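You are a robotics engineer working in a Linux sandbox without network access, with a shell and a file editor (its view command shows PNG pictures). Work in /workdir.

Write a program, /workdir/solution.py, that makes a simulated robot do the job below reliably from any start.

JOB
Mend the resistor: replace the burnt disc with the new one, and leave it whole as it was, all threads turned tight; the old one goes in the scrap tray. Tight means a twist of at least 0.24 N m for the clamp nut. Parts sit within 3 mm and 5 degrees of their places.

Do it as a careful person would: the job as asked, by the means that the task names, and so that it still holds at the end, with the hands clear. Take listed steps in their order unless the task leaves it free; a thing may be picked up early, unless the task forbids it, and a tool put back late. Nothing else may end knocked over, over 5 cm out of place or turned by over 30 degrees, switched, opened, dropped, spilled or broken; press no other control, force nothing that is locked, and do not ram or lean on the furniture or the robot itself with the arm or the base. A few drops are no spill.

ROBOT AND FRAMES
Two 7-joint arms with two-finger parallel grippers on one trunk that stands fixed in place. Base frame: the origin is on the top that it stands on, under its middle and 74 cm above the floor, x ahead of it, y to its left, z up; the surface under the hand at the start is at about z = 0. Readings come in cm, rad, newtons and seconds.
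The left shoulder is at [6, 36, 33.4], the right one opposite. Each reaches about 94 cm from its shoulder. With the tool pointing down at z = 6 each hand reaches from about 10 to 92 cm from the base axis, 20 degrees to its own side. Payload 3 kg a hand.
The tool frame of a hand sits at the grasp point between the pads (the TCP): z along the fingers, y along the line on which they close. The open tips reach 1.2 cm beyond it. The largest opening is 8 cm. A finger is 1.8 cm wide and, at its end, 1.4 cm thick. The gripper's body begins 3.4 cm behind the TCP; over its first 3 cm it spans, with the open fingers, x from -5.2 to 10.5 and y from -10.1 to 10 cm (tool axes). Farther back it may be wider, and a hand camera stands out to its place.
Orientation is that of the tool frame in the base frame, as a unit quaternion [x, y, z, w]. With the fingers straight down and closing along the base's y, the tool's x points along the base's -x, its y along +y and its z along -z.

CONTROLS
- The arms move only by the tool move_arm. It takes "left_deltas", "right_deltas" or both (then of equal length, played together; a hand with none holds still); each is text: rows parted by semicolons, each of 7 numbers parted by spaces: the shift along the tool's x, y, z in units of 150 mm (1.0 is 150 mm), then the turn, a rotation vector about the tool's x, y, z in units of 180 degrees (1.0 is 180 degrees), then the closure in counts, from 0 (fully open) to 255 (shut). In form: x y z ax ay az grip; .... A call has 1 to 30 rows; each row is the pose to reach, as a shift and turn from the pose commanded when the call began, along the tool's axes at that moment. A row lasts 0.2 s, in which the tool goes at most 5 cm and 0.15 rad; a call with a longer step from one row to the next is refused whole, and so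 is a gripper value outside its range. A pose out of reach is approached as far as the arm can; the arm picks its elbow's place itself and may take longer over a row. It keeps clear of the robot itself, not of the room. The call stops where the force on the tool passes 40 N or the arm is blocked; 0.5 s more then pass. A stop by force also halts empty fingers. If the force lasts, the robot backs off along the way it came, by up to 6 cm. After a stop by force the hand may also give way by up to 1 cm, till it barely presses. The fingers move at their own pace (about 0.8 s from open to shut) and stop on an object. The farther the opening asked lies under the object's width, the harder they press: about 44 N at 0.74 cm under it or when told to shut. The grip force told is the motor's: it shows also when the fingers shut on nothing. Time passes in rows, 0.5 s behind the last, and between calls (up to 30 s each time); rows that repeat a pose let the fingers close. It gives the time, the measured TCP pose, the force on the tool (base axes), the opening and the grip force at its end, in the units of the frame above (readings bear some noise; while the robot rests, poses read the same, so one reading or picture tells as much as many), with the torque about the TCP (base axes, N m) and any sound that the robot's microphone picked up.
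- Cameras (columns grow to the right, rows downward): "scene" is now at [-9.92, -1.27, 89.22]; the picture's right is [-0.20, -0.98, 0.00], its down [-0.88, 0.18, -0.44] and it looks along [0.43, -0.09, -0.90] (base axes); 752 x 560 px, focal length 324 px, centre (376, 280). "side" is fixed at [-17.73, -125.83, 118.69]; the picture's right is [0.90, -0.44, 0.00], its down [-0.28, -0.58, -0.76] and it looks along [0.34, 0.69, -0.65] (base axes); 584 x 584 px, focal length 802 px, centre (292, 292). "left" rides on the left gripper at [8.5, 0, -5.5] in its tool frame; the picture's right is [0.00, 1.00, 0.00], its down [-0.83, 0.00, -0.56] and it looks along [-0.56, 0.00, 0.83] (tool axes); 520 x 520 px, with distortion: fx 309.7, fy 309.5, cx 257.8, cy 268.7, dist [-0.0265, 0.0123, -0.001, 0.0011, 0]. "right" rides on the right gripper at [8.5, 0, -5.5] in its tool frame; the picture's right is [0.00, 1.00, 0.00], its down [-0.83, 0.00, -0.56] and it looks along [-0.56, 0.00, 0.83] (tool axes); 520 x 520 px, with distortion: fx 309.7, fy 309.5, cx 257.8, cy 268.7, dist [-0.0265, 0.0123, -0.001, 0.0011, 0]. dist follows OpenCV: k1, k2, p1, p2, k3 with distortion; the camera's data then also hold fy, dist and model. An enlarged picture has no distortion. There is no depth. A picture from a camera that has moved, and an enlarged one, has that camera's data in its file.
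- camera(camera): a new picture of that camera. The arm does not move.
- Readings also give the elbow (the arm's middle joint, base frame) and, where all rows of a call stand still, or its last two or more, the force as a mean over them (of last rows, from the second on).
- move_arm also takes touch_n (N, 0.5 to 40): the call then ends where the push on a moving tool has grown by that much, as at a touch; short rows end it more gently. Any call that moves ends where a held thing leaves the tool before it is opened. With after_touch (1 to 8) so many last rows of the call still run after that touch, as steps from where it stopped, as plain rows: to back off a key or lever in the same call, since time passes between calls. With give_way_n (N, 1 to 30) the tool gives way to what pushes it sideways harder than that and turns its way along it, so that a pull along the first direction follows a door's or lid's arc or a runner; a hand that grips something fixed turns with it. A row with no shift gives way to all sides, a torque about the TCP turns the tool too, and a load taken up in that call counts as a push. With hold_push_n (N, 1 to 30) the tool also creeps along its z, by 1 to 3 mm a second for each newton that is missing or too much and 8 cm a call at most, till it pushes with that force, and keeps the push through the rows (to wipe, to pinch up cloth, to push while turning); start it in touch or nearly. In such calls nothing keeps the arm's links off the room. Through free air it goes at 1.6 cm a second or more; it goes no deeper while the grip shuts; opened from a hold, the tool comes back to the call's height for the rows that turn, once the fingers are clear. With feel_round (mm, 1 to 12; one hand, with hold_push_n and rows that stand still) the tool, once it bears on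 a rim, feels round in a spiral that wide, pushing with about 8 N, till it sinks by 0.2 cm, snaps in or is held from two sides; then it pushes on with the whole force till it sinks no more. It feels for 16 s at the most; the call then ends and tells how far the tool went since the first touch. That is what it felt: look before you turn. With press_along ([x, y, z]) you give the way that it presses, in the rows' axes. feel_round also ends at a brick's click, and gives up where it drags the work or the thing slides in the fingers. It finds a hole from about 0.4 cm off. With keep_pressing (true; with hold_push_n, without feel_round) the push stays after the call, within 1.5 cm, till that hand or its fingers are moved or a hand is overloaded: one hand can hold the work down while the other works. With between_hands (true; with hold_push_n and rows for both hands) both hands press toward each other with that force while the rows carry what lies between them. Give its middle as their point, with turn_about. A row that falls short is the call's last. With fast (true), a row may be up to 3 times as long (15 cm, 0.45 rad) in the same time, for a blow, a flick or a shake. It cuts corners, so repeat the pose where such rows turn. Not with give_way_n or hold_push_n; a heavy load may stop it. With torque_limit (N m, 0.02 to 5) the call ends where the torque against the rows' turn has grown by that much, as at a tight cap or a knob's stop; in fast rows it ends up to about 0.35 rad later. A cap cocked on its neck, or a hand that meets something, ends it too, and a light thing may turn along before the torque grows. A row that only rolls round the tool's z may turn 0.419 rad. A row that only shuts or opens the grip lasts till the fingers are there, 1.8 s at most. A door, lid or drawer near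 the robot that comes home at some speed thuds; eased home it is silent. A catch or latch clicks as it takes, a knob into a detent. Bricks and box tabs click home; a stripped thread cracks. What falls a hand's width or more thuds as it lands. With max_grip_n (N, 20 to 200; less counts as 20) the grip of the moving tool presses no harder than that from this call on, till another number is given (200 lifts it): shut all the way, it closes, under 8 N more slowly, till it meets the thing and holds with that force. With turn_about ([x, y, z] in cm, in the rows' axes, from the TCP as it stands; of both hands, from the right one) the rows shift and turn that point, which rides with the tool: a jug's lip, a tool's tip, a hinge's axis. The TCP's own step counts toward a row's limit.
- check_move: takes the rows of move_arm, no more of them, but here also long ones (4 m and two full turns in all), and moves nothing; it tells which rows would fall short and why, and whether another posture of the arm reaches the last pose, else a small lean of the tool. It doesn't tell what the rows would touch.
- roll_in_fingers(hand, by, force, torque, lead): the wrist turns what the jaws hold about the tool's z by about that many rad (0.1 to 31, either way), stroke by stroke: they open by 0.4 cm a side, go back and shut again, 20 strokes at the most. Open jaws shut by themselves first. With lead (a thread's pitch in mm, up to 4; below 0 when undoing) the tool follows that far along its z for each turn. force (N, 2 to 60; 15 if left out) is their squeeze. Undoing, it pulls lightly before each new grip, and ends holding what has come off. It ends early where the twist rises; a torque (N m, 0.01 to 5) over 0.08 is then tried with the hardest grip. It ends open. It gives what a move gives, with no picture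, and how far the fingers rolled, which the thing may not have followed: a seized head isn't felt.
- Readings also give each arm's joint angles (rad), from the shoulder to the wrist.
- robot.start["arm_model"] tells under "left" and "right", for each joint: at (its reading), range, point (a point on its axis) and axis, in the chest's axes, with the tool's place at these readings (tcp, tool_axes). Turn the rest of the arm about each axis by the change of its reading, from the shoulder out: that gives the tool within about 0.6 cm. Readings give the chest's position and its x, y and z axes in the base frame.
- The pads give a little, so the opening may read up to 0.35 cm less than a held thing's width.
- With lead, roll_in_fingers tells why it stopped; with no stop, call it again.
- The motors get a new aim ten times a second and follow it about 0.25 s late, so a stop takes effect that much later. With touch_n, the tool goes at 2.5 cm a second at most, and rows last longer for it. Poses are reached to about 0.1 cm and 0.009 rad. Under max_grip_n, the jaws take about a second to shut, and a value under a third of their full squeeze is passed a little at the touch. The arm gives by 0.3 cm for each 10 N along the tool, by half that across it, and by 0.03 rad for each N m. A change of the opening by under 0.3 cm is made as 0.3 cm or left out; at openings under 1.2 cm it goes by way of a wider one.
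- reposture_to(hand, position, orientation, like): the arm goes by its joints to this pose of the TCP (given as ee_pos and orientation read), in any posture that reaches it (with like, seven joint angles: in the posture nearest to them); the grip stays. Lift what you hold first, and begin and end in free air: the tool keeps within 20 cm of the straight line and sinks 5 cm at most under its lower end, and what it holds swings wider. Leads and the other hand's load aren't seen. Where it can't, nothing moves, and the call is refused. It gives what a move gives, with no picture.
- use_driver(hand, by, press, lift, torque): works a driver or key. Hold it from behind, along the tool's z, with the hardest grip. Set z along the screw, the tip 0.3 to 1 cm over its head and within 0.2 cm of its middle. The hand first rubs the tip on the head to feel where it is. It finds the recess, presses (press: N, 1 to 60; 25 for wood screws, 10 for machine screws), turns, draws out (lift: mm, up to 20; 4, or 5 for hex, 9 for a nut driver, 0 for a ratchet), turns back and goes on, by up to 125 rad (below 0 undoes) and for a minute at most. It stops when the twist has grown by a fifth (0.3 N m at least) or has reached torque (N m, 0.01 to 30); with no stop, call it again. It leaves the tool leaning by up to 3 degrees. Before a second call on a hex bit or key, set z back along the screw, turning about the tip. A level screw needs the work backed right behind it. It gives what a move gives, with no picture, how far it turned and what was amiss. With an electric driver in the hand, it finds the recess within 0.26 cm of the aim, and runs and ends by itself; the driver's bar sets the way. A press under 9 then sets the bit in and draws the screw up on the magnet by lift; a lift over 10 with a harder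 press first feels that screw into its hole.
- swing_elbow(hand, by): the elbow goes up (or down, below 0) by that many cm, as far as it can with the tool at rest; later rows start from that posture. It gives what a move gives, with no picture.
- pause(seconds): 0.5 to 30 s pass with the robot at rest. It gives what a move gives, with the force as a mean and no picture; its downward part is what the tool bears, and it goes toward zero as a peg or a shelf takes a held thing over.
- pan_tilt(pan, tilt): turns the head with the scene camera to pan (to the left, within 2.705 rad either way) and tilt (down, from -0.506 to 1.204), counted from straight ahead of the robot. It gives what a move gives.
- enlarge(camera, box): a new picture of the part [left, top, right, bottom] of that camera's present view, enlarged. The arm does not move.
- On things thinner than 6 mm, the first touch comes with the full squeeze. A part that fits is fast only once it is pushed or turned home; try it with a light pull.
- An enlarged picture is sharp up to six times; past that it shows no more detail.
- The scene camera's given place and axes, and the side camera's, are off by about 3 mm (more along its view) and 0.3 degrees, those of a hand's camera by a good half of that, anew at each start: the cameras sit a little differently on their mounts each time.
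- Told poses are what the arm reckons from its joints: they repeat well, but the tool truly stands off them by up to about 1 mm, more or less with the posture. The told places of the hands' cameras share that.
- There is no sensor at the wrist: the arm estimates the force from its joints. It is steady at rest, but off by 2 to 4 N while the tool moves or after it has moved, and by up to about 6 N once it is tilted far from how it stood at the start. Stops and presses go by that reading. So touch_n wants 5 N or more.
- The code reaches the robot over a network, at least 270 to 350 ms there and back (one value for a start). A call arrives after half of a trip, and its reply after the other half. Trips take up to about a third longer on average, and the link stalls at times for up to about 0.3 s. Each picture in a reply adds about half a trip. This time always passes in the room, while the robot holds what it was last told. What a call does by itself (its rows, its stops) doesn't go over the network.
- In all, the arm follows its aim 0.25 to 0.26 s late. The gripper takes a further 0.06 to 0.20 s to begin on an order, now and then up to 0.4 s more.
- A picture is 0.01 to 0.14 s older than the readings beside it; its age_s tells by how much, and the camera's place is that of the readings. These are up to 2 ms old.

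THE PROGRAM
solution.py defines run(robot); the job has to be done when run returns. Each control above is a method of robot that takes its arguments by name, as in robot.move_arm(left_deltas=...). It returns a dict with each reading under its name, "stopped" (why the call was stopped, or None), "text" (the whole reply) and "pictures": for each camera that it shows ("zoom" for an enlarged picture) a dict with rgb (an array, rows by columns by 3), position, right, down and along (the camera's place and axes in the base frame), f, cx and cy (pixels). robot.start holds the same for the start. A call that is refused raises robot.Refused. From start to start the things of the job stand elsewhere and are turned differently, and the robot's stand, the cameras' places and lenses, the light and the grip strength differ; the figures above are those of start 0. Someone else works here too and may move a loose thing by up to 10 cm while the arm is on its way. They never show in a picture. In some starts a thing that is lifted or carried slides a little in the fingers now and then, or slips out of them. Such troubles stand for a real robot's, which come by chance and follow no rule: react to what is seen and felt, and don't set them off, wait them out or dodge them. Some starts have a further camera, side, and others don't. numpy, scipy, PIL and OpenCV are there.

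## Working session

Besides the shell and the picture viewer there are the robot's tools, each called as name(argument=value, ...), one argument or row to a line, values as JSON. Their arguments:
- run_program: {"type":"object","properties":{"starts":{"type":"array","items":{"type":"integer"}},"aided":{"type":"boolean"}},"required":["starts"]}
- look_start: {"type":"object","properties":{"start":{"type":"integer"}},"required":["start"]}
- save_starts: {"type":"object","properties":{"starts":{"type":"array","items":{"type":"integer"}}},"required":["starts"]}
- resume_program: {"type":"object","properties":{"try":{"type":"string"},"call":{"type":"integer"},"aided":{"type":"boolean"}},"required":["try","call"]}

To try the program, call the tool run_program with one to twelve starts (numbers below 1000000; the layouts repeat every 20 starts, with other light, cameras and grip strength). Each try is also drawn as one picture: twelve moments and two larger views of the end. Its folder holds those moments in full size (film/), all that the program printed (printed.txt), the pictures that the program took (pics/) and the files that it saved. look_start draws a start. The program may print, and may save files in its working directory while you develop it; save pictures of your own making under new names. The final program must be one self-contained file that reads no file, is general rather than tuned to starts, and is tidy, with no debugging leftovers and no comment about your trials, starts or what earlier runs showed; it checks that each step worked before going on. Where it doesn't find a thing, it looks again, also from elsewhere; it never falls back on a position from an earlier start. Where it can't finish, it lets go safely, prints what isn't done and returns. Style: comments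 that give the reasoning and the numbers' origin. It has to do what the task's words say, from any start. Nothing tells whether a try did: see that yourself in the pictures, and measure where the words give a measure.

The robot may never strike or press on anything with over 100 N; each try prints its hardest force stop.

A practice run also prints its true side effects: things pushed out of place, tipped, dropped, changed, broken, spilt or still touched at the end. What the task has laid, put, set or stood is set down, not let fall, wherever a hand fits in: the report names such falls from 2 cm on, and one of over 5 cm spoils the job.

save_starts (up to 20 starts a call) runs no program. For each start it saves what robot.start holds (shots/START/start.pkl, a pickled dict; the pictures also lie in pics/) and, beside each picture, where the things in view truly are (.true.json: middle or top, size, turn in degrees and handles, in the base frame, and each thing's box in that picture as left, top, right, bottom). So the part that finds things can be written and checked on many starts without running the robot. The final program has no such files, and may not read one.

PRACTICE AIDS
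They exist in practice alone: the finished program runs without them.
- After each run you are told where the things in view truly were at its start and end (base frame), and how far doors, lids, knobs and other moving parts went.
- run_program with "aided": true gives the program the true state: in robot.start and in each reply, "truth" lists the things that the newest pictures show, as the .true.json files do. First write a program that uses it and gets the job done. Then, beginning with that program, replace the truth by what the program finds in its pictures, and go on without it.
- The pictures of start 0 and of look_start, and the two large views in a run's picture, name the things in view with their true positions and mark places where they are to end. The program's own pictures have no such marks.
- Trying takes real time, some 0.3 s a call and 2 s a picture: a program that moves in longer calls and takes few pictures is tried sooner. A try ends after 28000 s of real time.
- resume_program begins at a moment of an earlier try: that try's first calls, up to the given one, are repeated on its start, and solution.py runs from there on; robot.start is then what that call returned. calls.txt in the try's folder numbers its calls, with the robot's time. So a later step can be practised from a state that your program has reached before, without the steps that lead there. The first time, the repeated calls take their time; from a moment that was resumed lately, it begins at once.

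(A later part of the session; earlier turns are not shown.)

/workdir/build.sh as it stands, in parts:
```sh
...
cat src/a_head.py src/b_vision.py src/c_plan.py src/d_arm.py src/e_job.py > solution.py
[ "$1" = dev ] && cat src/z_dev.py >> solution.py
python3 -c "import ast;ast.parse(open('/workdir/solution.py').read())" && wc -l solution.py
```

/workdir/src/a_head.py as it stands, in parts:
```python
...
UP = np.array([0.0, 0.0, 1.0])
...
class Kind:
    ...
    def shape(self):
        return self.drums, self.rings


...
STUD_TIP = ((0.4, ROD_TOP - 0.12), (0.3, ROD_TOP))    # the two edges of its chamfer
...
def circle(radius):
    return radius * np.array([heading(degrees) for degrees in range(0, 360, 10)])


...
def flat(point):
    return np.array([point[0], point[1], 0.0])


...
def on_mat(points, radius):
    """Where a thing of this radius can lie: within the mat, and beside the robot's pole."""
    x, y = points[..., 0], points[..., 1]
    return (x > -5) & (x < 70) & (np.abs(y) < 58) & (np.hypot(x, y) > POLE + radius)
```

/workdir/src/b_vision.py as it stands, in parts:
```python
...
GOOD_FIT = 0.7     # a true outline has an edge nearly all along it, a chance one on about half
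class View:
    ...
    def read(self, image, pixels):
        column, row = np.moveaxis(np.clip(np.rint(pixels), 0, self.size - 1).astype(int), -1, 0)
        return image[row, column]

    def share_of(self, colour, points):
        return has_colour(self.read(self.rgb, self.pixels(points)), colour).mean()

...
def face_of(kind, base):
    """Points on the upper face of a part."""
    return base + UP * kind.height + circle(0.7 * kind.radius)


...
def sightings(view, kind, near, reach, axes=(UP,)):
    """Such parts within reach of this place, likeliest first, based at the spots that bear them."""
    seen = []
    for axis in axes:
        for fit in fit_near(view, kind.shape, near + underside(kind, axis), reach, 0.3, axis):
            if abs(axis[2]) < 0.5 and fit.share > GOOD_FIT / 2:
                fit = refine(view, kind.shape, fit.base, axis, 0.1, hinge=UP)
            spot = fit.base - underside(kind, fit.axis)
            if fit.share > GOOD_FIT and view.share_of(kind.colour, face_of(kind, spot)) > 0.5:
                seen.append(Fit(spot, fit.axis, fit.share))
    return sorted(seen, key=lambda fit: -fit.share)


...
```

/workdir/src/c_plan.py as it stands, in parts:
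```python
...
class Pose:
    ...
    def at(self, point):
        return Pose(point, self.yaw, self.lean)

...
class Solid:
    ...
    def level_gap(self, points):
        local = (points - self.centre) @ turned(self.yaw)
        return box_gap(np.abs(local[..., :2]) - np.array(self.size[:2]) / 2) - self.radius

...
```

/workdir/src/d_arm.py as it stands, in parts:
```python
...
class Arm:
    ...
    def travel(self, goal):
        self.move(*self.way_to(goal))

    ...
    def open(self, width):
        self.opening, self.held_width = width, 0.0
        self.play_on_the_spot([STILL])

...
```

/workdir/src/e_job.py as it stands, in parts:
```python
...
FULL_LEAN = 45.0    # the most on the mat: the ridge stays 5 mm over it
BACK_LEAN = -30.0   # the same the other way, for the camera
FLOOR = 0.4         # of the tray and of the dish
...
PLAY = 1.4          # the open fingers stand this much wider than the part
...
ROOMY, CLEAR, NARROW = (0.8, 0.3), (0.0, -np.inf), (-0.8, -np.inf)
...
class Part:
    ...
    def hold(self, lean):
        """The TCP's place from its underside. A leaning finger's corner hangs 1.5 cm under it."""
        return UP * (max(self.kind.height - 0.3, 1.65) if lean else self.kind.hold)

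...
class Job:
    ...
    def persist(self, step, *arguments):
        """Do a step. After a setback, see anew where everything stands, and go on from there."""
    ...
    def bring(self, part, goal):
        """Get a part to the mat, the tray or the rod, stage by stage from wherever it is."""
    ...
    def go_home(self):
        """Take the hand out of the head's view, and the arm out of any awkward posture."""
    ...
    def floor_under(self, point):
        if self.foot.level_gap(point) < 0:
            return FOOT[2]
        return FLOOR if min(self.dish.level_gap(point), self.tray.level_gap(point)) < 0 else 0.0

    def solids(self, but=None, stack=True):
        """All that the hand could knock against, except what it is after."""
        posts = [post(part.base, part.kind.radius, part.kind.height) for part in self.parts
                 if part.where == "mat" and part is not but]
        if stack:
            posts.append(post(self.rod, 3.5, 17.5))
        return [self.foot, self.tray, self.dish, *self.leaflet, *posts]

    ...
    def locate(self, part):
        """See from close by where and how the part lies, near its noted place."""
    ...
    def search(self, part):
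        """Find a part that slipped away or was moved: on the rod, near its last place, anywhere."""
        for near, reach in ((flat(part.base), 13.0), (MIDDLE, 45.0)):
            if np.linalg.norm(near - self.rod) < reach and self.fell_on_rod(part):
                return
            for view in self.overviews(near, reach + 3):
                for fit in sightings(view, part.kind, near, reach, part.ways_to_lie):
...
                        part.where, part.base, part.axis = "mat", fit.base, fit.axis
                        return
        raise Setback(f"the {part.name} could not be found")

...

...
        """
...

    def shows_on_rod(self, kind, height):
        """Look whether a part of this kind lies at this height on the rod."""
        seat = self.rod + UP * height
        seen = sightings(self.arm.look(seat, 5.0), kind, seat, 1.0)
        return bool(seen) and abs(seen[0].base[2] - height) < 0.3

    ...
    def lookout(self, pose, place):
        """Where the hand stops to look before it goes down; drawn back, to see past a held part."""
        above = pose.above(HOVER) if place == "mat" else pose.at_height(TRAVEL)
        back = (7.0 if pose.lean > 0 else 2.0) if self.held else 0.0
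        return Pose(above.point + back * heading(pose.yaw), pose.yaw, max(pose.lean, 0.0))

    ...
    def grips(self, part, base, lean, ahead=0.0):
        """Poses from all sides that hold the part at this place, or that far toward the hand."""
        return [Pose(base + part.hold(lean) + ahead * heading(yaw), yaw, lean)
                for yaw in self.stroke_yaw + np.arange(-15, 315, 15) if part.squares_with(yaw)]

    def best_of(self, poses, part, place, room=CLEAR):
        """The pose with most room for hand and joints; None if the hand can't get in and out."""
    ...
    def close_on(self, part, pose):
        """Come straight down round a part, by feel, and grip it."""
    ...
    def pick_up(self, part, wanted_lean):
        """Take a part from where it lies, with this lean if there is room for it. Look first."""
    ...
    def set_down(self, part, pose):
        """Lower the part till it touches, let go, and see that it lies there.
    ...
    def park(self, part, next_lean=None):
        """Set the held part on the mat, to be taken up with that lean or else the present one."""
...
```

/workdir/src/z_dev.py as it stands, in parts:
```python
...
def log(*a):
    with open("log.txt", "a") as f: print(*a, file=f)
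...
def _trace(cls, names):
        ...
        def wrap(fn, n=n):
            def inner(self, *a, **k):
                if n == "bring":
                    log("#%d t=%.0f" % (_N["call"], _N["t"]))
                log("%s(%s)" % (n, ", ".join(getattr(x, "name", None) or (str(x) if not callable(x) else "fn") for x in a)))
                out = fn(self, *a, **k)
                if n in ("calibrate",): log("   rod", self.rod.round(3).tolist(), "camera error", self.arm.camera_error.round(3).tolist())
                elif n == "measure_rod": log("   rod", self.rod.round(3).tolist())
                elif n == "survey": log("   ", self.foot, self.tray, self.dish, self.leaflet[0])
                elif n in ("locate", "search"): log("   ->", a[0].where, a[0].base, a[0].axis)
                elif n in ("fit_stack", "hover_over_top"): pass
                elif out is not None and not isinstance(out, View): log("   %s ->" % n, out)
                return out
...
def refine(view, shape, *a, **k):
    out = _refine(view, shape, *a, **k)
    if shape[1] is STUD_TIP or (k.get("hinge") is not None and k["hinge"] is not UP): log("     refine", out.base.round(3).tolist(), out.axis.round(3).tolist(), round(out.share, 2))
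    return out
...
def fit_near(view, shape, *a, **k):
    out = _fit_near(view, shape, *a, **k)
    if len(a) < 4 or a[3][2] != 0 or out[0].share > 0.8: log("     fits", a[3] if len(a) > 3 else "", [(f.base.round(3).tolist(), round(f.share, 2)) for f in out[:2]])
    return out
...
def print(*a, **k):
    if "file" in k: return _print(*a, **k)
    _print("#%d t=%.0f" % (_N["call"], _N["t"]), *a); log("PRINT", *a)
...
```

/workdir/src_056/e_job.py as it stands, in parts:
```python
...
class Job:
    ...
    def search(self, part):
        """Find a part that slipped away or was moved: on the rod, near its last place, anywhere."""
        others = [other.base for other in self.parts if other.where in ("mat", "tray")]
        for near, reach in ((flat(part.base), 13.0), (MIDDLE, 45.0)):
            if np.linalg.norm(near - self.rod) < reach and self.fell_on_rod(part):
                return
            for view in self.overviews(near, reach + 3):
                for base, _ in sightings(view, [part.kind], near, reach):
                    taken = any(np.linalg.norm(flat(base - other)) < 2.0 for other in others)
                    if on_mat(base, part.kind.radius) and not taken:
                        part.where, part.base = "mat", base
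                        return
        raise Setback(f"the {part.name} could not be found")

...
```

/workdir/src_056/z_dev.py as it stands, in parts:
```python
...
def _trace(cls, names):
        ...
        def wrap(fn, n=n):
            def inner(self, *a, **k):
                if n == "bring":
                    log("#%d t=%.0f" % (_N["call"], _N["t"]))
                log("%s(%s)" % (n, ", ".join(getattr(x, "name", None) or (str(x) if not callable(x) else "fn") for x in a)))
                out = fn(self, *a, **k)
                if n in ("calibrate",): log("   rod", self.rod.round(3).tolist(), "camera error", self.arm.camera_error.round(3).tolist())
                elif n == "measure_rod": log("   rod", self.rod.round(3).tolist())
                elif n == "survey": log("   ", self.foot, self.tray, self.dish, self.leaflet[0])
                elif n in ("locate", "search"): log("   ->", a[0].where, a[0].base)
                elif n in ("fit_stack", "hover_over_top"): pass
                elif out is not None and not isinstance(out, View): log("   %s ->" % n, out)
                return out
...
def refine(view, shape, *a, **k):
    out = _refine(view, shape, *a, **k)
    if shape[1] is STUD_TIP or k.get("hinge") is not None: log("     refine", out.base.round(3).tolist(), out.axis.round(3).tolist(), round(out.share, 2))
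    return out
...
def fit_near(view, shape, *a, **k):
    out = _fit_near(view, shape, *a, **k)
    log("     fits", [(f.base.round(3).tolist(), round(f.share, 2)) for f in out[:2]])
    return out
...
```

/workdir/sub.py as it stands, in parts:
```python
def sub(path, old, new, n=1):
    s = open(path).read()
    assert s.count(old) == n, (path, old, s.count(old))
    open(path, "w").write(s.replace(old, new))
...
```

```bash
cd /workdir && python3 - <<'EOF'
from sub import *
sub(V, '''            coloured = view.share_of(kind.colour, face_of(kind, spot)) > 0.5
            # Of so many tumbled outlines, one or another fits the leaflet's print or the foot.
            apart = axis[2] > 0.5 or view.share_of("mat", spot + circle(2 * kind.radius)) > 0.5
            if fit.share > GOOD_FIT and coloured and apart:
''', '''            if fit.share > GOOD_FIT and view.share_of(kind.colour, face_of(kind, spot)) > 0.5:
''')
sub(E, '''        others = [other.base for other in self.parts if other.where in ("mat", "tray")]
        for near, reach''', '''        for near, reach''')
sub(E, '''                    taken = any(np.linalg.norm(flat(fit.base - other)) < 2.0 for other in others)
                    if on_mat(fit.base, part.kind.radius) and not taken:
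''', '''                    if self.may_be(part, fit, view):
''')
sub(E, '''    def shows_on_rod(self, kind, height):''', '''    def may_be(self, part, fit, view):
        """Whether a sighting from afar can be the lost part, and not another one or a chance fit.

        Of a tumbled nut's many outlines, one or another fits the foot or the leaflet's print.
        """
        taken = any(np.linalg.norm(flat(fit.base - other.base)) < 2.0
                    for other in self.parts if other.where in ("mat", "tray"))
        credible = (fit.axis[2] > 0.5 or self.floor_under(fit.base) == FLOOR
                    or view.share_of("mat", fit.base + circle(part.width)) > 0.5)
        return on_mat(fit.base, part.kind.radius) and credible and not taken

    def shows_on_rod(self, kind, height):''')
sub("src/z_dev.py", 'log("   ->", a[0].where, a[0].base)', 'log("   ->", a[0].where, a[0].base, a[0].axis)')
sub("src/z_dev.py", '''    if shape[1] is STUD_TIP or k.get("hinge") is not None: log(''', '''    if shape[1] is STUD_TIP or (k.get("hinge") is not None and k["hinge"] is not UP): log(''')
sub("src/z_dev.py", '''    log("     fits", [(f.base''', '''    if len(a) < 4 or a[3][2] != 0 or out[0].share > 0.8: log("     fits", a[3] if len(a) > 3 else "", [(f.base''')
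EOF
cat > src/t_flip.py <<'EOF'


# test: after the nut has come off, tumble it on the mat; the job then has to find and right it
def _test_mend(self):
    self.persist(self.get_ready); self.persist(self.calibrate)
    nut, arm = self.nut, self.arm
    rng = np.random.default_rng(int(abs(self.robot.start["right_ee_pos"][0] * 100 + self.rod[0] * 1000)))
    def tilt(): return [(t["centre"], t["tilt"]) for t in arm.reply.get("truth", []) if t["name"] == "clamp nut"]
    def tumble(times):
        self.bring(nut, "mat")
        for k in range(times):
            while nut.where != "hand":
                if nut.where == "lost":
                    self.search(nut); continue
                if k == 0 and nut.axis[2] > 0.5:
                    poses = self.grips(nut, nut.base, FULL_LEAN)
                    pose = self.best_of(poses, nut, "mat")
                    if pose is None: self.pick_up(nut, 0.0); self.park(nut, FULL_LEAN); continue
                    arm.opening = nut.width + PLAY
                    arm.travel(self.lookout(pose, "mat")); self.locate(nut)
                    self.close_on(nut, pose.at(nut.base + nut.hold(1))); nut.where = "hand"; nut.lean = BACK_LEAN
                else:
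                    nut.axis = -nut.axis if abs(nut.axis[2]) < 0.5 else nut.axis
                    pose = self.best_of(self.grips(nut, nut.base, 0.0), nut, "mat")
                    arm.opening = nut.width + PLAY
                    arm.travel(self.lookout(pose, "mat"))
                    self.close_on(nut, pose.at(nut.base + nut.hold(1))); nut.where = "hand"
            # set it down at some random place, as if it had been dropped there
            for _ in range(200):
                spot = np.array([rng.uniform(15, 62), rng.uniform(-45, 25), 0.0])
                if min(s.level_gap(spot) for s in self.solids()) < 4: continue
                poses = self.grips(nut, spot, nut.lean)
                pose = self.best_of([poses[i] for i in rng.permutation(len(poses))[:4]], nut, "mat", ROOMY)
                if pose and (k == times - 1 or np.linalg.norm(spot - flat(arm.shoulder)) < 65): break
            arm.travel(self.lookout(pose, "mat"))
            self.set_down(nut, pose)
            print("tumbled", nut.axis, tilt())
    self.persist(tumble, int(rng.integers(1, 3)))
    nut.where, nut.base, nut.axis = "lost", flat(nut.base) + [4, 5, 0], UP
    print("BEGIN", tilt())
    self.persist(self.bring, nut, "rod")
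    print("mounted", tilt())
    self.go_home()
Job.mend = _test_mend
EOF
./build.sh dev && cat src/t_flip.py >> solution.py && python3 -c "import ast;ast.parse(open('solution.py').read())" && cat src/a_head.py src/b_vision.py src/c_plan.py src/d_arm.py src/e_job.py | awk 'length>100'
```

```text
1511 solution.py
```

run_program(
  starts=[1,2,4,6,9,10,13,19],
  aided=true,
)

```text
start 1: the program ran to its end; ended at 188 s after 89 calls; force stops 0; side effects: pulse nut is still touched; picture: runs/058_start1/film.png
truly, at the start (base frame, cm): blue disc middle [31.0, -10.5, 6.1], turned -90.0 degrees; cooling fin middle [31.0, -10.5, 7.9], turned -90.0 degrees; new disc middle [20.8, 7.2, 1.5], turned -10.0 degrees; cooling fin middle [31.0, -10.5, 11.5], turned -90.0 degrees; blue disc middle [31.0, -10.5, 13.3], turned -90.0 degrees; brass pressure plate middle [31.0, -10.5, 15.0], turned -90.0 degrees; clamp nut middle [31.0, -10.5, 16.5], turned -90.0 degrees; burnt disc middle [31.0, -10.5, 9.7], turned -90.0 degrees; pulse scrap top [33.0, -39.5, 0.4], turned -90.0 degrees; leaflet middle [54.8, -6.7, 13.3], turned -91.0 degrees; scrap tray middle [33.0, -39.5, 1.5], turned -90.0 degrees
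truly, at the end (base frame, cm): blue disc middle [31.1, -10.5, 6.1], turned -90.0 degrees; cooling fin middle [31.1, -10.5, 7.9], turned -90.0 degrees; new disc middle [20.8, 7.2, 1.5], turned -10.0 degrees; cooling fin middle [31.1, -10.5, 11.5], turned -90.0 degrees; blue disc middle [31.1, -10.5, 13.3], turned -90.0 degrees; brass pressure plate middle [31.1, -10.5, 15.0], turned -90.0 degrees; clamp nut middle [19.0, -4.5, 1.0], turned 13.0 degrees; burnt disc middle [31.1, -10.5, 9.7], turned -90.0 degrees; pulse scrap top [33.0, -39.5, 0.4], turned -90.0 degrees; spares dish middle [20.8, 7.2, 0.8], turned -100.0 degrees; resistor foot middle [31.0, -10.5, 8.5], turned -90.0 degrees; leaflet middle [54.8, -6.7, 13.3], turned -91.0 degrees; scrap tray middle [33.0, -39.5, 1.5], turned -90.0 degrees
#89 t=188 Traceback (most recent call last):
  File "solution.py", line 1509, in run
    try: _run(_Proxy(robot))
         ~~~~^^^^^^^^^^^^^^^
  File "solution.py", line 1426, in run
    job.mend()
    ~~~~~~~~^^
  File "solution.py", line 1549, in _test_mend
    self.persist(tumble, int(rng.integers(1, 3)))
    ~~~~~~~~~~~~^^^^^^^^^^^^^^^^^^^^^^^^^^^^^^^^^
  File "solution.py", line 844, in persist
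    return step(*arguments)
  File "solution.py", line 1546, in tumble
    arm.travel(self.lookout(pose, "mat"))
               ~~~~~~~~~~~~^^^^^^^^^^^^^
  File "solution.py", line 1039, in lookout
    above = pose.above(HOVER) if place == "mat" else pose.at_height(TRAVEL)
            ^^^^^^^^^^
AttributeError: 'NoneType' object has no attribute 'above'

#89 t=188 end

start 2: the program ran to its end; ended at 456 s after 219 calls; force stops 0; side effects: none; picture: runs/058_start2/film.png
truly, at the start (base frame, cm): blue disc middle [26.0, -5.5, 6.1], turned -90.0 degrees; cooling fin middle [26.0, -5.5, 7.9], turned -90.0 degrees; new disc middle [19.2, 22.8, 1.5], turned 30.0 degrees; cooling fin middle [26.0, -5.5, 11.5], turned -90.0 degrees; blue disc middle [26.0, -5.5, 13.3], turned -90.0 degrees; brass pressure plate middle [26.0, -5.5, 15.0], turned -90.0 degrees; clamp nut middle [26.0, -5.5, 16.5], turned -90.0 degrees; burnt disc middle [26.0, -5.5, 9.7], turned -90.0 degrees; pulse scrap top [28.0, -34.5, 0.4], turned -90.0 degrees; leaflet middle [52.5, -15.7, 13.3], turned -76.0 degrees; scrap tray middle [28.0, -34.5, 1.5], turned -90.0 degrees
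truly, at the end (base frame, cm): blue disc middle [26.0, -5.5, 6.1], turned -90.0 degrees; cooling fin middle [26.0, -5.5, 7.9], turned -90.0 degrees; new disc middle [19.2, 22.8, 1.5], turned 30.0 degrees; cooling fin middle [26.0, -5.5, 11.5], turned -90.0 degrees; blue disc middle [26.0, -5.5, 13.3], turned -90.0 degrees; brass pressure plate middle [26.0, -5.5, 15.0], turned -90.0 degrees; clamp nut middle [26.0, -5.5, 17.2], turned 4.0 degrees; burnt disc middle [26.0, -5.5, 9.7], turned -90.0 degrees; pulse scrap top [28.0, -34.5, 0.4], turned -90.0 degrees
#87 t=190 Setback: the clamp nut is not where it was.
#145 t=289 tumbled [ 1.   -0.02  0.  ] [([27.5, 15.2, 1.6], 90)]
#159 t=320 tumbled [-0. -0. -1.] [([45.0, 23.2, 1.0], 180)]
#159 t=320 BEGIN [([45.0, 23.2, 1.0], 180)]
#216 t=450 mounted [([26.0, -5.5, 17.2], 0)]
#219 t=456 The resistor is mended, and the burnt disc is in the scrap tray.
#219 t=456 end

start 4: the program ran to its end; ended at 280 s after 140 calls; force stops 0; side effects: none; picture: runs/058_start4/film.png
truly, at the start (base frame, cm): blue disc middle [31.0, -0.5, 6.1], turned -90.0 degrees; cooling fin middle [31.0, -0.5, 7.9], turned -90.0 degrees; new disc middle [26.2, 24.8, 1.5], turned -33.0 degrees; cooling fin middle [31.0, -0.5, 11.5], turned -90.0 degrees; blue disc middle [31.0, -0.5, 13.3], turned -90.0 degrees; brass pressure plate middle [31.0, -0.5, 15.0], turned -90.0 degrees; clamp nut middle [31.0, -0.5, 16.5], turned -90.0 degrees; burnt disc middle [31.0, -0.5, 9.7], turned -90.0 degrees; pulse scrap top [33.0, -29.5, 0.4], turned -90.0 degrees; leaflet middle [55.8, 1.8, 13.3], turned -86.0 degrees; scrap tray middle [33.0, -29.5, 1.5], turned -90.0 degrees
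truly, at the end (base frame, cm): blue disc middle [31.0, -0.4, 6.1], turned -91.0 degrees; cooling fin middle [31.0, -0.4, 7.9], turned -91.0 degrees; new disc middle [26.2, 24.8, 1.5], turned -33.0 degrees; cooling fin middle [31.0, -0.4, 11.5], turned -91.0 degrees; blue disc middle [31.0, -0.4, 13.3], turned -91.0 degrees; brass pressure plate middle [31.0, -0.4, 15.0], turned -91.0 degrees; clamp nut middle [30.9, -0.4, 17.2], turned 59.0 degrees; burnt disc middle [31.0, -0.4, 9.7], turned -91.0 degrees; pulse scrap top [33.0, -29.5, 0.4], turned -90.0 degrees
#96 t=185 tumbled [ 0.93 -0.37  0.  ] [([18.7, 16.1, 1.6], 90)]
#96 t=185 BEGIN [([18.7, 16.1, 1.6], 90)]
#137 t=272 mounted [([30.9, -0.4, 17.2], 0)]
#140 t=280 The resistor is mended, and the burnt disc is in the scrap tray.
#140 t=280 end

start 6: the program ran to its end; ended at 301 s after 156 calls; force stops 0; side effects: none; picture: runs/058_start6/film.png
truly, at the start (base frame, cm): blue disc middle [31.0, 4.5, 6.1], turned -90.0 degrees; cooling fin middle [31.0, 4.5, 7.9], turned -90.0 degrees; new disc middle [42.2, 25.6, 1.5], turned 34.0 degrees; cooling fin middle [31.0, 4.5, 11.5], turned -90.0 degrees; blue disc middle [31.0, 4.5, 13.3], turned -90.0 degrees; brass pressure plate middle [31.0, 4.5, 15.0], turned -90.0 degrees; clamp nut middle [31.0, 4.5, 16.5], turned -90.0 degrees; burnt disc middle [31.0, 4.5, 9.7], turned -90.0 degrees; pulse scrap top [33.0, -24.5, 0.4], turned -90.0 degrees; leaflet middle [55.5, -7.3, 13.3], turned -97.0 degrees; spares dish middle [42.2, 25.6, 0.8], turned -56.0 degrees
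truly, at the end (base frame, cm): blue disc middle [31.0, 4.5, 6.1], turned -90.0 degrees; cooling fin middle [31.0, 4.5, 7.9], turned -90.0 degrees; new disc middle [42.2, 25.6, 1.5], turned 34.0 degrees; cooling fin middle [31.0, 4.5, 11.5], turned -90.0 degrees; blue disc middle [31.0, 4.5, 13.3], turned -90.0 degrees; brass pressure plate middle [31.1, 4.5, 15.0], turned -90.0 degrees; clamp nut middle [31.0, 4.5, 17.2], turned -62.0 degrees; burnt disc middle [31.0, 4.5, 9.7], turned -90.0 degrees; pulse scrap top [33.0, -24.5, 0.4], turned -90.0 degrees
#98 t=194 tumbled [-0.04 -1.    0.  ] [([19.2, 14.9, 1.6], 90)]
#98 t=194 BEGIN [([19.2, 14.9, 1.6], 90)]
#153 t=290 mounted [([31.0, 4.5, 17.2], 0)]
#156 t=301 The resistor is mended, and the burnt disc is in the scrap tray.
#156 t=301 end

start 9: the program ran to its end; ended at 214 s after 103 calls; force stops 0; side effects: pulse nut is still touched; picture: runs/058_start9/film.png
truly, at the start (base frame, cm): blue disc middle [26.0, -0.5, 6.1], turned -90.0 degrees; cooling fin middle [26.0, -0.5, 7.9], turned -90.0 degrees; new disc middle [26.5, 19.7, 1.5], turned -20.0 degrees; cooling fin middle [26.0, -0.5, 11.5], turned -90.0 degrees; blue disc middle [26.0, -0.5, 13.3], turned -90.0 degrees; brass pressure plate middle [26.0, -0.5, 15.0], turned -90.0 degrees; clamp nut middle [26.0, -0.5, 16.5], turned -90.0 degrees; burnt disc middle [26.0, -0.5, 9.7], turned -90.0 degrees; pulse scrap top [28.0, -29.5, 0.4], turned -90.0 degrees; leaflet middle [49.9, -11.1, 13.3], turned -89.0 degrees
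truly, at the end (base frame, cm): blue disc middle [26.1, -0.5, 6.1], turned -90.0 degrees; cooling fin middle [26.1, -0.5, 7.9], turned -89.0 degrees; new disc middle [26.5, 19.7, 1.5], turned -20.0 degrees; cooling fin middle [26.1, -0.5, 11.5], turned -89.0 degrees; blue disc middle [26.1, -0.5, 13.3], turned -89.0 degrees; brass pressure plate middle [26.1, -0.5, 15.0], turned -90.0 degrees; clamp nut middle [7.4, 13.1, 1.0], turned 42.0 degrees; burnt disc middle [26.1, -0.5, 9.7], turned -89.0 degrees; pulse scrap top [28.0, -29.5, 0.4], turned -90.0 degrees; spares dish middle [26.5, 19.7, 0.8], turned -110.0 degrees; resistor foot middle [26.1, -0.5, 8.5], turned -90.0 degrees
#85 t=167 Setback: the clamp nut is not where it was.
#103 t=209 Traceback (most recent call last):
  File "solution.py", line 1509, in run
    try: _run(_Proxy(robot))
         ~~~~^^^^^^^^^^^^^^^
  File "solution.py", line 1426, in run
    job.mend()
    ~~~~~~~~^^
  File "solution.py", line 1549, in _test_mend
    self.persist(tumble, int(rng.integers(1, 3)))
    ~~~~~~~~~~~~^^^^^^^^^^^^^^^^^^^^^^^^^^^^^^^^^
  File "solution.py", line 844, in persist
    return step(*arguments)
  File "solution.py", line 1546, in tumble
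    arm.travel(self.lookout(pose, "mat"))
               ~~~~~~~~~~~~^^^^^^^^^^^^^
  File "solution.py", line 1039, in lookout
    above = pose.above(HOVER) if place == "mat" else pose.at_height(TRAVEL)
            ^^^^^^^^^^
AttributeError: 'NoneType' object has no attribute 'above'

#103 t=209 end

start 10: the program ran to its end; ended at 290 s after 137 calls; force stops 0; side effects: none; picture: runs/058_start10/film.png
truly, at the start (base frame, cm): blue disc middle [31.0, -0.5, 6.1], turned -90.0 degrees; cooling fin middle [31.0, -0.5, 7.9], turned -90.0 degrees; new disc middle [22.3, 28.9, 1.5], turned -30.0 degrees; cooling fin middle [31.0, -0.5, 11.5], turned -90.0 degrees; blue disc middle [31.0, -0.5, 13.3], turned -90.0 degrees; brass pressure plate middle [31.0, -0.5, 15.0], turned -90.0 degrees; clamp nut middle [31.0, -0.5, 16.5], turned -90.0 degrees; burnt disc middle [31.0, -0.5, 9.7], turned -90.0 degrees; pulse scrap top [33.0, -29.5, 0.4], turned -90.0 degrees; leaflet middle [57.8, 4.7, 13.3], turned -83.0 degrees
truly, at the end (base frame, cm): blue disc middle [31.0, -0.5, 6.1], turned -90.0 degrees; cooling fin middle [31.0, -0.5, 7.9], turned -90.0 degrees; new disc middle [22.3, 28.9, 1.5], turned -30.0 degrees; cooling fin middle [31.0, -0.5, 11.5], turned -90.0 degrees; blue disc middle [31.0, -0.5, 13.3], turned -90.0 degrees; brass pressure plate middle [31.0, -0.5, 15.0], turned -90.0 degrees; clamp nut middle [31.0, -0.5, 17.2], turned 59.0 degrees; burnt disc middle [31.0, -0.5, 9.7], turned -90.0 degrees; pulse scrap top [33.0, -29.5, 0.4], turned -90.0 degrees
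#97 t=192 tumbled [0.57 0.82 0.  ] [([15.6, 5.9, 1.6], 90)]
#97 t=192 BEGIN [([15.6, 5.9, 1.6], 90)]
#134 t=283 mounted [([31.0, -0.5, 17.2], 0)]
#137 t=290 The resistor is mended, and the burnt disc is in the scrap tray.
#137 t=290 end

start 13: the program ran to its end; ended at 363 s after 208 calls; force stops 0; side effects: none; picture: runs/058_start13/film.png
truly, at the start (base frame, cm): blue disc middle [26.0, 4.5, 6.1], turned -90.0 degrees; cooling fin middle [26.0, 4.5, 7.9], turned -90.0 degrees; new disc middle [34.8, 36.5, 1.5], turned -1.0 degrees; cooling fin middle [26.0, 4.5, 11.5], turned -90.0 degrees; blue disc middle [26.0, 4.5, 13.3], turned -90.0 degrees; brass pressure plate middle [26.0, 4.5, 15.0], turned -90.0 degrees; clamp nut middle [26.0, 4.5, 16.5], turned -90.0 degrees; burnt disc middle [26.0, 4.5, 9.7], turned -90.0 degrees; pulse scrap top [28.0, -24.5, 0.4], turned -90.0 degrees; leaflet middle [52.6, -1.1, 13.3], turned -97.0 degrees; spares dish middle [34.8, 36.5, 0.8], turned -91.0 degrees
truly, at the end (base frame, cm): blue disc middle [26.0, 4.5, 6.1], turned -90.0 degrees; cooling fin middle [26.0, 4.5, 7.9], turned -90.0 degrees; new disc middle [34.8, 36.5, 1.5], turned -1.0 degrees; cooling fin middle [26.0, 4.5, 11.5], turned -90.0 degrees; blue disc middle [26.0, 4.5, 13.3], turned -90.0 degrees; brass pressure plate middle [26.0, 4.5, 15.0], turned -90.0 degrees; clamp nut middle [26.0, 4.5, 17.2], turned -83.0 degrees; burnt disc middle [26.0, 4.5, 9.7], turned -90.0 degrees; pulse scrap top [28.0, -24.5, 0.4], turned -90.0 degrees
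#101 t=195 tumbled [ 0.51 -0.86  0.  ] [([46.7, -38.1, 1.6], 90)]
#114 t=222 tumbled [-0. -0. -1.] [([59.0, -42.3, 1.0], 180)]
#114 t=222 BEGIN [([59.0, -42.3, 1.0], 180)]
#205 t=356 mounted [([26.0, 4.5, 17.2], 0)]
#208 t=363 The resistor is mended, and the burnt disc is in the scrap tray.
#208 t=363 end

start 19: the program ran to its end; ended at 178 s after 90 calls; force stops 0; side effects: pulse nut is still touched; picture: runs/058_start19/film.png
truly, at the start (base frame, cm): blue disc middle [21.0, 4.5, 6.1], turned -90.0 degrees; cooling fin middle [21.0, 4.5, 7.9], turned -90.0 degrees; new disc middle [23.0, 32.2, 1.5], turned -32.0 degrees; cooling fin middle [21.0, 4.5, 11.5], turned -90.0 degrees; blue disc middle [21.0, 4.5, 13.3], turned -90.0 degrees; brass pressure plate middle [21.0, 4.5, 15.0], turned -90.0 degrees; clamp nut middle [21.0, 4.5, 16.5], turned -90.0 degrees; burnt disc middle [21.0, 4.5, 9.7], turned -90.0 degrees; pulse scrap top [23.0, -24.5, 0.4], turned -90.0 degrees; leaflet middle [51.5, 6.4, 13.3], turned -90.0 degrees; spares dish middle [23.0, 32.2, 0.8], turned -122.0 degrees
truly, at the end (base frame, cm): blue disc middle [21.0, 4.5, 6.1], turned -90.0 degrees; cooling fin middle [21.0, 4.5, 7.9], turned -90.0 degrees; new disc middle [23.0, 32.2, 1.5], turned -32.0 degrees; cooling fin middle [21.0, 4.5, 11.5], turned -90.0 degrees; blue disc middle [21.0, 4.5, 13.3], turned -90.0 degrees; brass pressure plate middle [21.0, 4.5, 15.0], turned -90.0 degrees; clamp nut middle [32.9, -4.5, 1.0], turned -179.0 degrees; burnt disc middle [21.0, 4.5, 9.7], turned -90.0 degrees; pulse scrap top [23.0, -24.5, 0.4], turned -90.0 degrees; resistor foot middle [21.0, 4.5, 8.5], turned -90.0 degrees; leaflet middle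 [51.5, 6.4, 13.3], turned -90.0 degrees; scrap tray middle [23.0, -24.5, 1.5], turned -90.0 degrees; spares dish middle [23.0, 32.2, 0.8], turned -122.0 degrees
#90 t=178 Traceback (most recent call last):
  File "solution.py", line 1509, in run
    try: _run(_Proxy(robot))
         ~~~~^^^^^^^^^^^^^^^
  File "solution.py", line 1426, in run
    job.mend()
    ~~~~~~~~^^
  File "solution.py", line 1549, in _test_mend
    self.persist(tumble, int(rng.integers(1, 3)))
    ~~~~~~~~~~~~^^^^^^^^^^^^^^^^^^^^^^^^^^^^^^^^^
  File "solution.py", line 844, in persist
    return step(*arguments)
  File "solution.py", line 1546, in tumble
    arm.travel(self.lookout(pose, "mat"))
               ~~~~~~~~~~~~^^^^^^^^^^^^^
  File "solution.py", line 1039, in lookout
    above = pose.above(HOVER) if place == "mat" else pose.at_height(TRAVEL)
            ^^^^^^^^^^
AttributeError: 'NoneType' object has no attribute 'above'

#90 t=178 end
```

```bash
cd /workdir && for s in 13 6; do echo "=== $s"; awk '/PRINT BEGIN/{p=1} p' runs/058_start$s/log.txt | grep -v "truth\|check_move\|fits\|refine" | cut -c1-190 | sed -E 's/ j\[.*\]//; s/\{.right_deltas.: //' | head -150; done
```

```text
=== 13
PRINT BEGIN [([59.0, -42.3, 1.0], 180)]
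#114 t=222
bring(clamp nut, rod)
search(clamp nut)
go_home()
  #116 229.8 move_arm '23 rows'} p[40.56, -51.39, 39.52] F[-1.3, -2.5, -1.1] Tz -0.12 w4.67  
  #117 232.0 move_arm '7 rows'} p[35.99, -54.01, 44.03] F[-0.8, -2.0, -1.3] Tz 0.06 w4.67  
  #118 233.3 reposture_to {'hand': 'right', 'position': [36.0, -54.0, 44.0], 'like': [0.216, 0.054, 0.091, 1.787, -0.003, 1.302, 0.305], 'orientation': [0.0, 1.0, 0.0, 6.123233995736766e-17]
  #119 enlarge {'camera': 'scene', 'box': [420, 138, 551, 236]} 
   -> mat [ 59.33 -42.61   0.09] [-0. -0. -1.]
pick_up(clamp nut, 0.0)
  #121 242.2 move_arm '13 rows'} p[59.14, -42.62, 8.64] F[0.0, -2.9, -1.4] Tz -0.05 w4.67  
locate(clamp nut)
  #122 enlarge {'camera': 'right', 'box': [182, 297, 335, 451]} 
   -> mat [ 59.08 -42.25   0.  ] [-0. -0. -1.]
close_on(clamp nut, Pose(point=array([ 59.08, -42.25,   1.65]), yaw=np.float64(2.7634543253779142), lean=45.0))
  #123 245.2 move_arm '1 rows'} p[59.06, -42.24, 8.67] F[-0.6, -3.1, -1.3] Tz -0.03 w4.67  
  #124 248.8 move_arm '2 rows', 'touch_n': 6.0} p[59.02, -42.2, 1.68] F[-0.4, -2.8, -2.8] Tz -0.05 w4.67  
  #125 250.5 move_arm '1 rows'} p[59.02, -42.2, 1.69] F[-0.3, -2.8, -2.6] Tz -0.06 w3.17  
mount(clamp nut)
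park(clamp nut, 0.0)
free_spot(clamp nut, 0.0)
   free_spot -> Pose(point=array([25.98, 22.53,  1.65]), yaw=np.float64(182.76345432537792), lean=-30.0)
  #134 261.3 move_arm '23 rows'} p[32.76, 6.26, 22.42] F[0.9, -2.2, -2.0] Tz -0.04 w3.17  
  #135 264.2 move_arm '10 rows'} p[23.98, 22.44, 8.55] F[-0.9, -2.5, -0.4] Tz 0.05 w3.17  
  #136 enlarge {'camera': 'right', 'box': [173, 135, 342, 304]} 
set_down(clamp nut, Pose(point=array([25.98, 22.53,  1.65]), yaw=np.float64(182.76345432537792), lean=-30.0))
  #137 266.5 move_arm '5 rows'} p[26.05, 22.47, 5.14] F[-1.0, -1.8, -1.0] Tz -0.1 w3.17  
  #138 268.4 move_arm '1 rows', 'touch_n': 6.0} p[25.97, 22.51, 2.5] F[-1.2, -2.0, -0.8] Tz -0.13 w3.17  
  #139 270.2 move_arm '9 rows', 'touch_n': 6.0} p[25.95, 22.56, 2.1] F[-0.3, -1.4, -0.6] Tz -0.12 w3.17 stopped in row 5 (right 
  #140 271.6 move_arm '1 rows'} p[25.95, 22.5, 2.08] F[-0.3, -1.7, -1.8] Tz -0.14 w4.67  
  #141 273.2 move_arm '4 rows'} p[26.02, 22.42, 8.69] F[-0.2, -1.6, -0.7] Tz 0.0 w4.67  
locate(clamp nut)
  #142 enlarge {'camera': 'right', 'box': [173, 180, 337, 344]} 
   -> mat [25.42 21.94  0.  ] [-1.   -0.07  0.  ]
pick_up(clamp nut, 0.0)
  #144 281.3 move_arm '23 rows'} p[25.54, 22.03, 22.46] F[-1.0, -2.3, -1.0] Tz -0.03 w4.67  
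  #145 283.9 move_arm '9 rows'} p[25.33, 22.1, 8.68] F[0.6, -1.8, -1.0] Tz -0.02 w4.67  
locate(clamp nut)
  #146 enlarge {'camera': 'right', 'box': [172, 181, 336, 345]} 
   -> mat [25.34 21.9   0.  ] [-1.   -0.07  0.  ]
close_on(clamp nut, Pose(point=array([25.34, 21.9 ,  1.65]), yaw=np.float64(2.7634543253779142), lean=0.0))
  #147 286.9 move_arm '1 rows'} p[25.35, 21.9, 8.63] F[-0.6, -2.0, -0.2] Tz -0.05 w4.67  
  #148 290.4 move_arm '2 rows', 'touch_n': 6.0} p[25.36, 21.88, 1.67] F[1.1, -1.7, 0.4] Tz 0.06 w4.67  
  #149 292.6 move_arm '1 rows'} p[25.37, 21.88, 1.67] F[1.2, -1.6, 0.5] Tz 0.06 w3.26  
mount(clamp nut)
park(clamp nut, 0.0)
free_spot(clamp nut, 0.0)
   free_spot -> Pose(point=array([16.98, 16.53,  1.65]), yaw=np.float64(32.763454325377914), lean=45.0)
  #182 310.3 move_arm '17 rows'} p[22.87, 20.39, 8.61] F[-2.5, -3.1, -3.2] Tz -0.17 w3.26  
  #183 enlarge {'camera': 'right', 'box': [189, 180, 324, 315]} 
set_down(clamp nut, Pose(point=array([16.98, 16.53,  1.65]), yaw=np.float64(32.763454325377914), lean=45.0))
  #184 312.2 move_arm '3 rows'} p[17.03, 16.43, 5.19] F[-1.8, -3.7, -2.1] Tz -0.2 w3.26  
  #185 314.1 move_arm '1 rows', 'touch_n': 6.0} p[16.92, 16.53, 2.47] F[-0.3, -2.3, -1.7] Tz -0.06 w3.26  
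  #186 316.2 move_arm '9 rows', 'touch_n': 6.0} p[16.98, 16.49, 1.68] F[-1.2, -3.2, -0.3] Tz 0.02 w3.26 stopped in row 6 (right hand): 
  #187 317.4 move_arm '1 rows'} p[16.98, 16.49, 1.67] F[-1.1, -3.0, -0.7] Tz 0.01 w4.66  
  #188 318.6 move_arm '2 rows'} p[16.93, 16.49, 8.65] F[-2.0, -2.6, -1.9] Tz -0.16 w4.66  
locate(clamp nut)
  #189 enlarge {'camera': 'right', 'box': [182, 294, 334, 447]} 
   -> mat [18.05 17.21  0.  ] [0. 0. 1.]
pick_up(clamp nut, 0.0)
  #191 324.8 move_arm '16 rows'} p[18.1, 17.25, 8.65] F[-1.9, -1.3, -1.1] Tz -0.01 w4.66  
locate(clamp nut)
  #192 enlarge {'camera': 'right', 'box': [174, 180, 338, 344]} 
   -> mat [18.03 17.16  0.  ] [0. 0. 1.]
close_on(clamp nut, Pose(point=array([18.03, 17.16,  1.65]), yaw=np.float64(2.7634543253779142), lean=0.0))
  #193 327.5 move_arm '1 rows'} p[18.01, 17.17, 8.63] F[-1.6, -1.1, -1.2] Tz -0.06 w4.66  
  #194 331.1 move_arm '2 rows', 'touch_n': 6.0} p[17.98, 17.18, 1.62] F[-0.6, -0.1, 0.7] Tz -0.05 w4.66  
  #195 333.0 move_arm '1 rows'} p[18.0, 17.18, 1.64] F[-0.6, 0.0, 0.8] Tz -0.05 w3.3  
mount(clamp nut)
pose_at_rod(clamp nut, 15.6)
   pose_at_rod -> Pose(point=array([25.98,  4.53, 17.25]), yaw=np.float64(245.76345432537792), lean=0.0)
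  #196 338.4 move_arm '23 rows'} p[22.08, 9.11, 22.56] F[-1.5, -1.6, 0.0] Tz -0.03 w3.3  
  #197 342.6 move_arm '16 rows'} p[25.25, 2.68, 22.48] F[-1.2, -2.2, -2.2] Tz 0.11 w3.3  
measure_rod()
  #198 enlarge {'camera': 'right', 'box': [151, 121, 362, 331]} 
   rod [25.984, 4.556, 0.0]
measure_grip(clamp nut)
  #199 enlarge {'camera': 'right', 'box': [165, 290, 351, 476]} 
   measure_grip -> (array([ 0.03, -0.01,  1.59]), np.float64(0.12499717684017495))
  #200 344.8 move_arm '1 rows'} p[25.92, 4.53, 21.11] F[-0.4, -3.0, -1.0] Tz 0.11 w3.3  
  #201 345.8 move_arm '1 rows'} p[26.02, 4.59, 19.2] F[-0.2, -2.2, -2.2] Tz 0.12 w3.3  
slide_on(Pose(point=array([25.98,  4.52, 17.94]), yaw=np.float64(245.76345432537792), lean=np.float64(0.12499717684017495)), 16.35)
  #202 347.5 move_arm '1 rows', 'touch_n': 8.0} p[25.99, 4.59, 17.99] F[-0.8, 1.5, -0.9] Tz 0.13 w3.29 stopped in row 1 (right h
   slide_on -> True
start_thread(fn)
  #203 352.7 move_arm '22 rows', 'hold_push_n': 5} p[25.98, 4.49, 17.92] F[-1.4, -3.1, 5.5] Tz -0.07 w3.29  
holds_fast()
  #204 354.9 move_arm '7 rows', 'touch_n': 7.0} p[25.98, 4.49, 17.93] F[0.4, -2.2, -0.9] Tz -0.05 w3.29 stopped in row 7 (right 
   holds_fast -> True
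   start_thread -> True
  #205 356.1 move_arm '1 rows'} p[25.97, 4.49, 17.92] F[-0.4, -1.9, -0.2] Tz -0.08 w4.69  
PRINT mounted [([26.0, 4.5, 17.2], 0)]
go_home()
  #207 361.2 move_arm '20 rows'} p[35.81, -53.95, 44.1] F[0.9, -1.6, -0.6] Tz 0.02 w4.69  
  #208 362.6 reposture_to {'hand': 'right', 'position': [36.0, -54.0, 44.0], 'like': [0.216, 0.054, 0.091, 1.787, -0.003, 1.302, 0.305], 'orientation': [0.0, 1.0, 0.0, 6.123233995736766e-17]
PRINT The resistor is mended, and the burnt disc is in the scrap tray.
PRINT end
=== 6
PRINT BEGIN [([19.2, 14.9, 1.6], 90)]
#98 t=194
bring(clamp nut, rod)
search(clamp nut)
go_home()
  #100 201.9 move_arm '23 rows'} p[32.38, -39.64, 39.58] F[0.0, 0.4, 0.4] Tz -0.12 w4.7  
  #101 204.2 move_arm '7 rows'} p[35.9, -54.0, 44.04] F[-0.4, 1.6, 1.0] Tz 0.05 w4.7  
  #102 205.6 reposture_to {'hand': 'right', 'position': [36.0, -54.0, 44.0], 'like': [0.257, 0.3, 0.108, 1.56, -0.033, 1.283, 0.368], 'orientation': [0.0, 1.0, 0.0, 6.123233995736766e-17]} p
  #103 enlarge {'camera': 'scene', 'box': [195, 300, 361, 423]} 
  #104 213.7 move_arm '11 rows'} p[38.05, -25.0, 40.15] F[0.2, 1.3, 1.6] Tz -0.04 w4.7  
  #105 enlarge {'camera': 'right', 'box': [324, 114, 520, 310]} 
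   -> mat [19.23 15.03 -0.13] [-0.03 -1.    0.  ]
pick_up(clamp nut, 0.0)
  #107 222.9 move_arm '21 rows'} p[19.21, 14.96, 8.41] F[-1.6, 0.8, 0.9] Tz -0.14 w4.7  
locate(clamp nut)
  #108 enlarge {'camera': 'right', 'box': [175, 185, 341, 350]} 
   -> mat [19.17 14.64  0.  ] [-0.04 -1.    0.  ]
close_on(clamp nut, Pose(point=array([19.17, 14.64,  1.65]), yaw=np.float64(87.27516101175726), lean=0.0))
  #109 225.8 move_arm '1 rows'} p[19.25, 14.64, 8.41] F[0.4, 0.8, 1.2] Tz -0.11 w4.7  
  #110 229.3 move_arm '2 rows', 'touch_n': 6.0} p[19.17, 14.61, 1.56] F[-1.2, 0.0, 1.0] Tz -0.17 w4.7  
  #111 230.8 move_arm '1 rows'} p[19.18, 14.61, 1.56] F[-0.6, -0.9, 1.9] Tz -0.13 w3.28  
mount(clamp nut)
park(clamp nut, 0.0)
free_spot(clamp nut, 0.0)
   free_spot -> Pose(point=array([19.06,  7.53,  1.65]), yaw=np.float64(87.27516101175726), lean=45.0)
  #129 243.8 move_arm '17 rows'} p[19.41, 14.52, 8.63] F[-1.1, 2.0, -1.0] Tz -0.13 w3.28  
  #130 enlarge {'camera': 'right', 'box': [191, 181, 326, 316]} 
set_down(clamp nut, Pose(point=array([19.06,  7.53,  1.65]), yaw=np.float64(87.27516101175726), lean=45.0))
  #131 245.8 move_arm '3 rows'} p[19.03, 7.57, 5.19] F[-2.7, 1.2, -0.4] Tz 0.07 w3.28  
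  #132 247.8 move_arm '1 rows', 'touch_n': 6.0} p[19.0, 7.48, 2.49] F[-1.4, 1.4, 0.9] Tz 0.09 w3.28  
  #133 250.0 move_arm '9 rows', 'touch_n': 6.0} p[19.05, 7.55, 1.65] F[-2.1, 0.8, 1.0] Tz 0.15 w3.28 stopped in row 6 (right han
  #134 251.3 move_arm '1 rows'} p[19.05, 7.54, 1.64] F[-1.9, 0.7, 0.6] Tz 0.14 w4.67  
  #135 252.6 move_arm '2 rows'} p[19.12, 7.49, 8.65] F[-0.6, 0.9, -0.4] Tz -0.26 w4.67  
locate(clamp nut)
  #136 enlarge {'camera': 'right', 'box': [182, 293, 334, 446]} 
   -> mat [19.18 10.07  0.  ] [0. 0. 1.]
pick_up(clamp nut, 0.0)
  #138 259.0 move_arm '16 rows'} p[19.13, 10.1, 8.67] F[-1.4, 0.4, 1.3] Tz -0.08 w4.67  
locate(clamp nut)
  #139 enlarge {'camera': 'right', 'box': [176, 181, 339, 345]} 
   -> mat [19.18  9.99  0.  ] [0. 0. 1.]
close_on(clamp nut, Pose(point=array([19.18,  9.99,  1.65]), yaw=np.float64(102.27516101175726), lean=0.0))
  #140 261.9 move_arm '1 rows'} p[19.21, 9.97, 8.67] F[-0.1, -0.2, 0.7] Tz -0.23 w4.67  
  #141 265.6 move_arm '2 rows', 'touch_n': 6.0} p[19.21, 10.0, 1.58] F[-1.0, -0.2, 1.6] Tz -0.14 w4.67  
  #142 267.1 move_arm '1 rows'} p[19.21, 10.0, 1.6] F[-0.9, -0.2, 1.6] Tz -0.14 w3.19  
mount(clamp nut)
pose_at_rod(clamp nut, 15.6)
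   pose_at_rod -> Pose(point=array([31.06,  4.53, 17.25]), yaw=np.float64(240.27516101175726), lean=0.0)
  #143 272.6 move_arm '23 rows'} p[27.38, 4.56, 22.56] F[-0.5, 0.9, 0.6] Tz -0.08 w3.19  
  #144 275.0 move_arm '8 rows'} p[30.11, 2.89, 22.45] F[-0.1, 1.4, 1.6] Tz 0.01 w3.19  
measure_rod()
  #145 enlarge {'camera': 'right', 'box': [153, 123, 362, 333]} 
   rod [31.012, 4.55, 0.0]
measure_grip(clamp nut)
  #146 enlarge {'camera': 'right', 'box': [166, 291, 351, 476]} 
   measure_grip -> (array([ 0.05, -0.05,  1.49]), np.float64(0.041786161865134376))
  #147 277.4 move_arm '1 rows'} p[31.02, 4.47, 21.12] F[-1.6, 0.2, 1.1] Tz -0.16 w3.19  
  #148 278.5 move_arm '1 rows'} p[31.03, 4.44, 18.98] F[-1.0, 1.3, 0.8] Tz -0.04 w3.19  
slide_on(Pose(point=array([31.03,  4.48, 17.84]), yaw=np.float64(240.27516101175726), lean=np.float64(0.041786161865134376)), 16.35)
  #149 279.8 move_arm '1 rows', 'touch_n': 8.0} p[31.02, 4.53, 17.93] F[1.5, -2.6, 2.5] Tz -0.33 w3.19  
  #150 281.2 move_arm '5 rows', 'touch_n': 6.0} p[31.03, 4.52, 17.93] F[0.8, 1.3, 1.4] Tz -0.07 w3.19 stopped in row 2 (right ha
   slide_on -> True
start_thread(fn)
  #151 286.5 move_arm '22 rows', 'hold_push_n': 5} p[31.02, 4.49, 17.85] F[2.7, -0.4, 5.0] Tz -0.16 w3.19  
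holds_fast()
  #152 288.5 move_arm '7 rows', 'touch_n': 7.0} p[31.01, 4.49, 17.85] F[0.4, 0.7, 2.0] Tz -0.19 w3.19 stopped in row 6 (right ha
   holds_fast -> True
   start_thread -> True
  #153 289.9 move_arm '1 rows'} p[30.91, 4.54, 17.85] F[-1.2, 0.4, 1.0] Tz -0.19 w4.69  
PRINT mounted [([31.0, 4.5, 17.2], 0)]
go_home()
  #155 295.2 move_arm '20 rows'} p[35.71, -53.92, 44.13] F[0.8, 0.9, 0.9] Tz -0.15 w4.69  
  #156 300.8 reposture_to {'hand': 'right', 'position': [36.0, -54.0, 44.0], 'like': [0.257, 0.3, 0.108, 1.56, -0.033, 1.283, 0.368], 'orientation': [0.0, 1.0, 0.0, 6.123233995736766e-17]} p
PRINT The resistor is mended, and the burnt disc is in the scrap tray.
PRINT end
```

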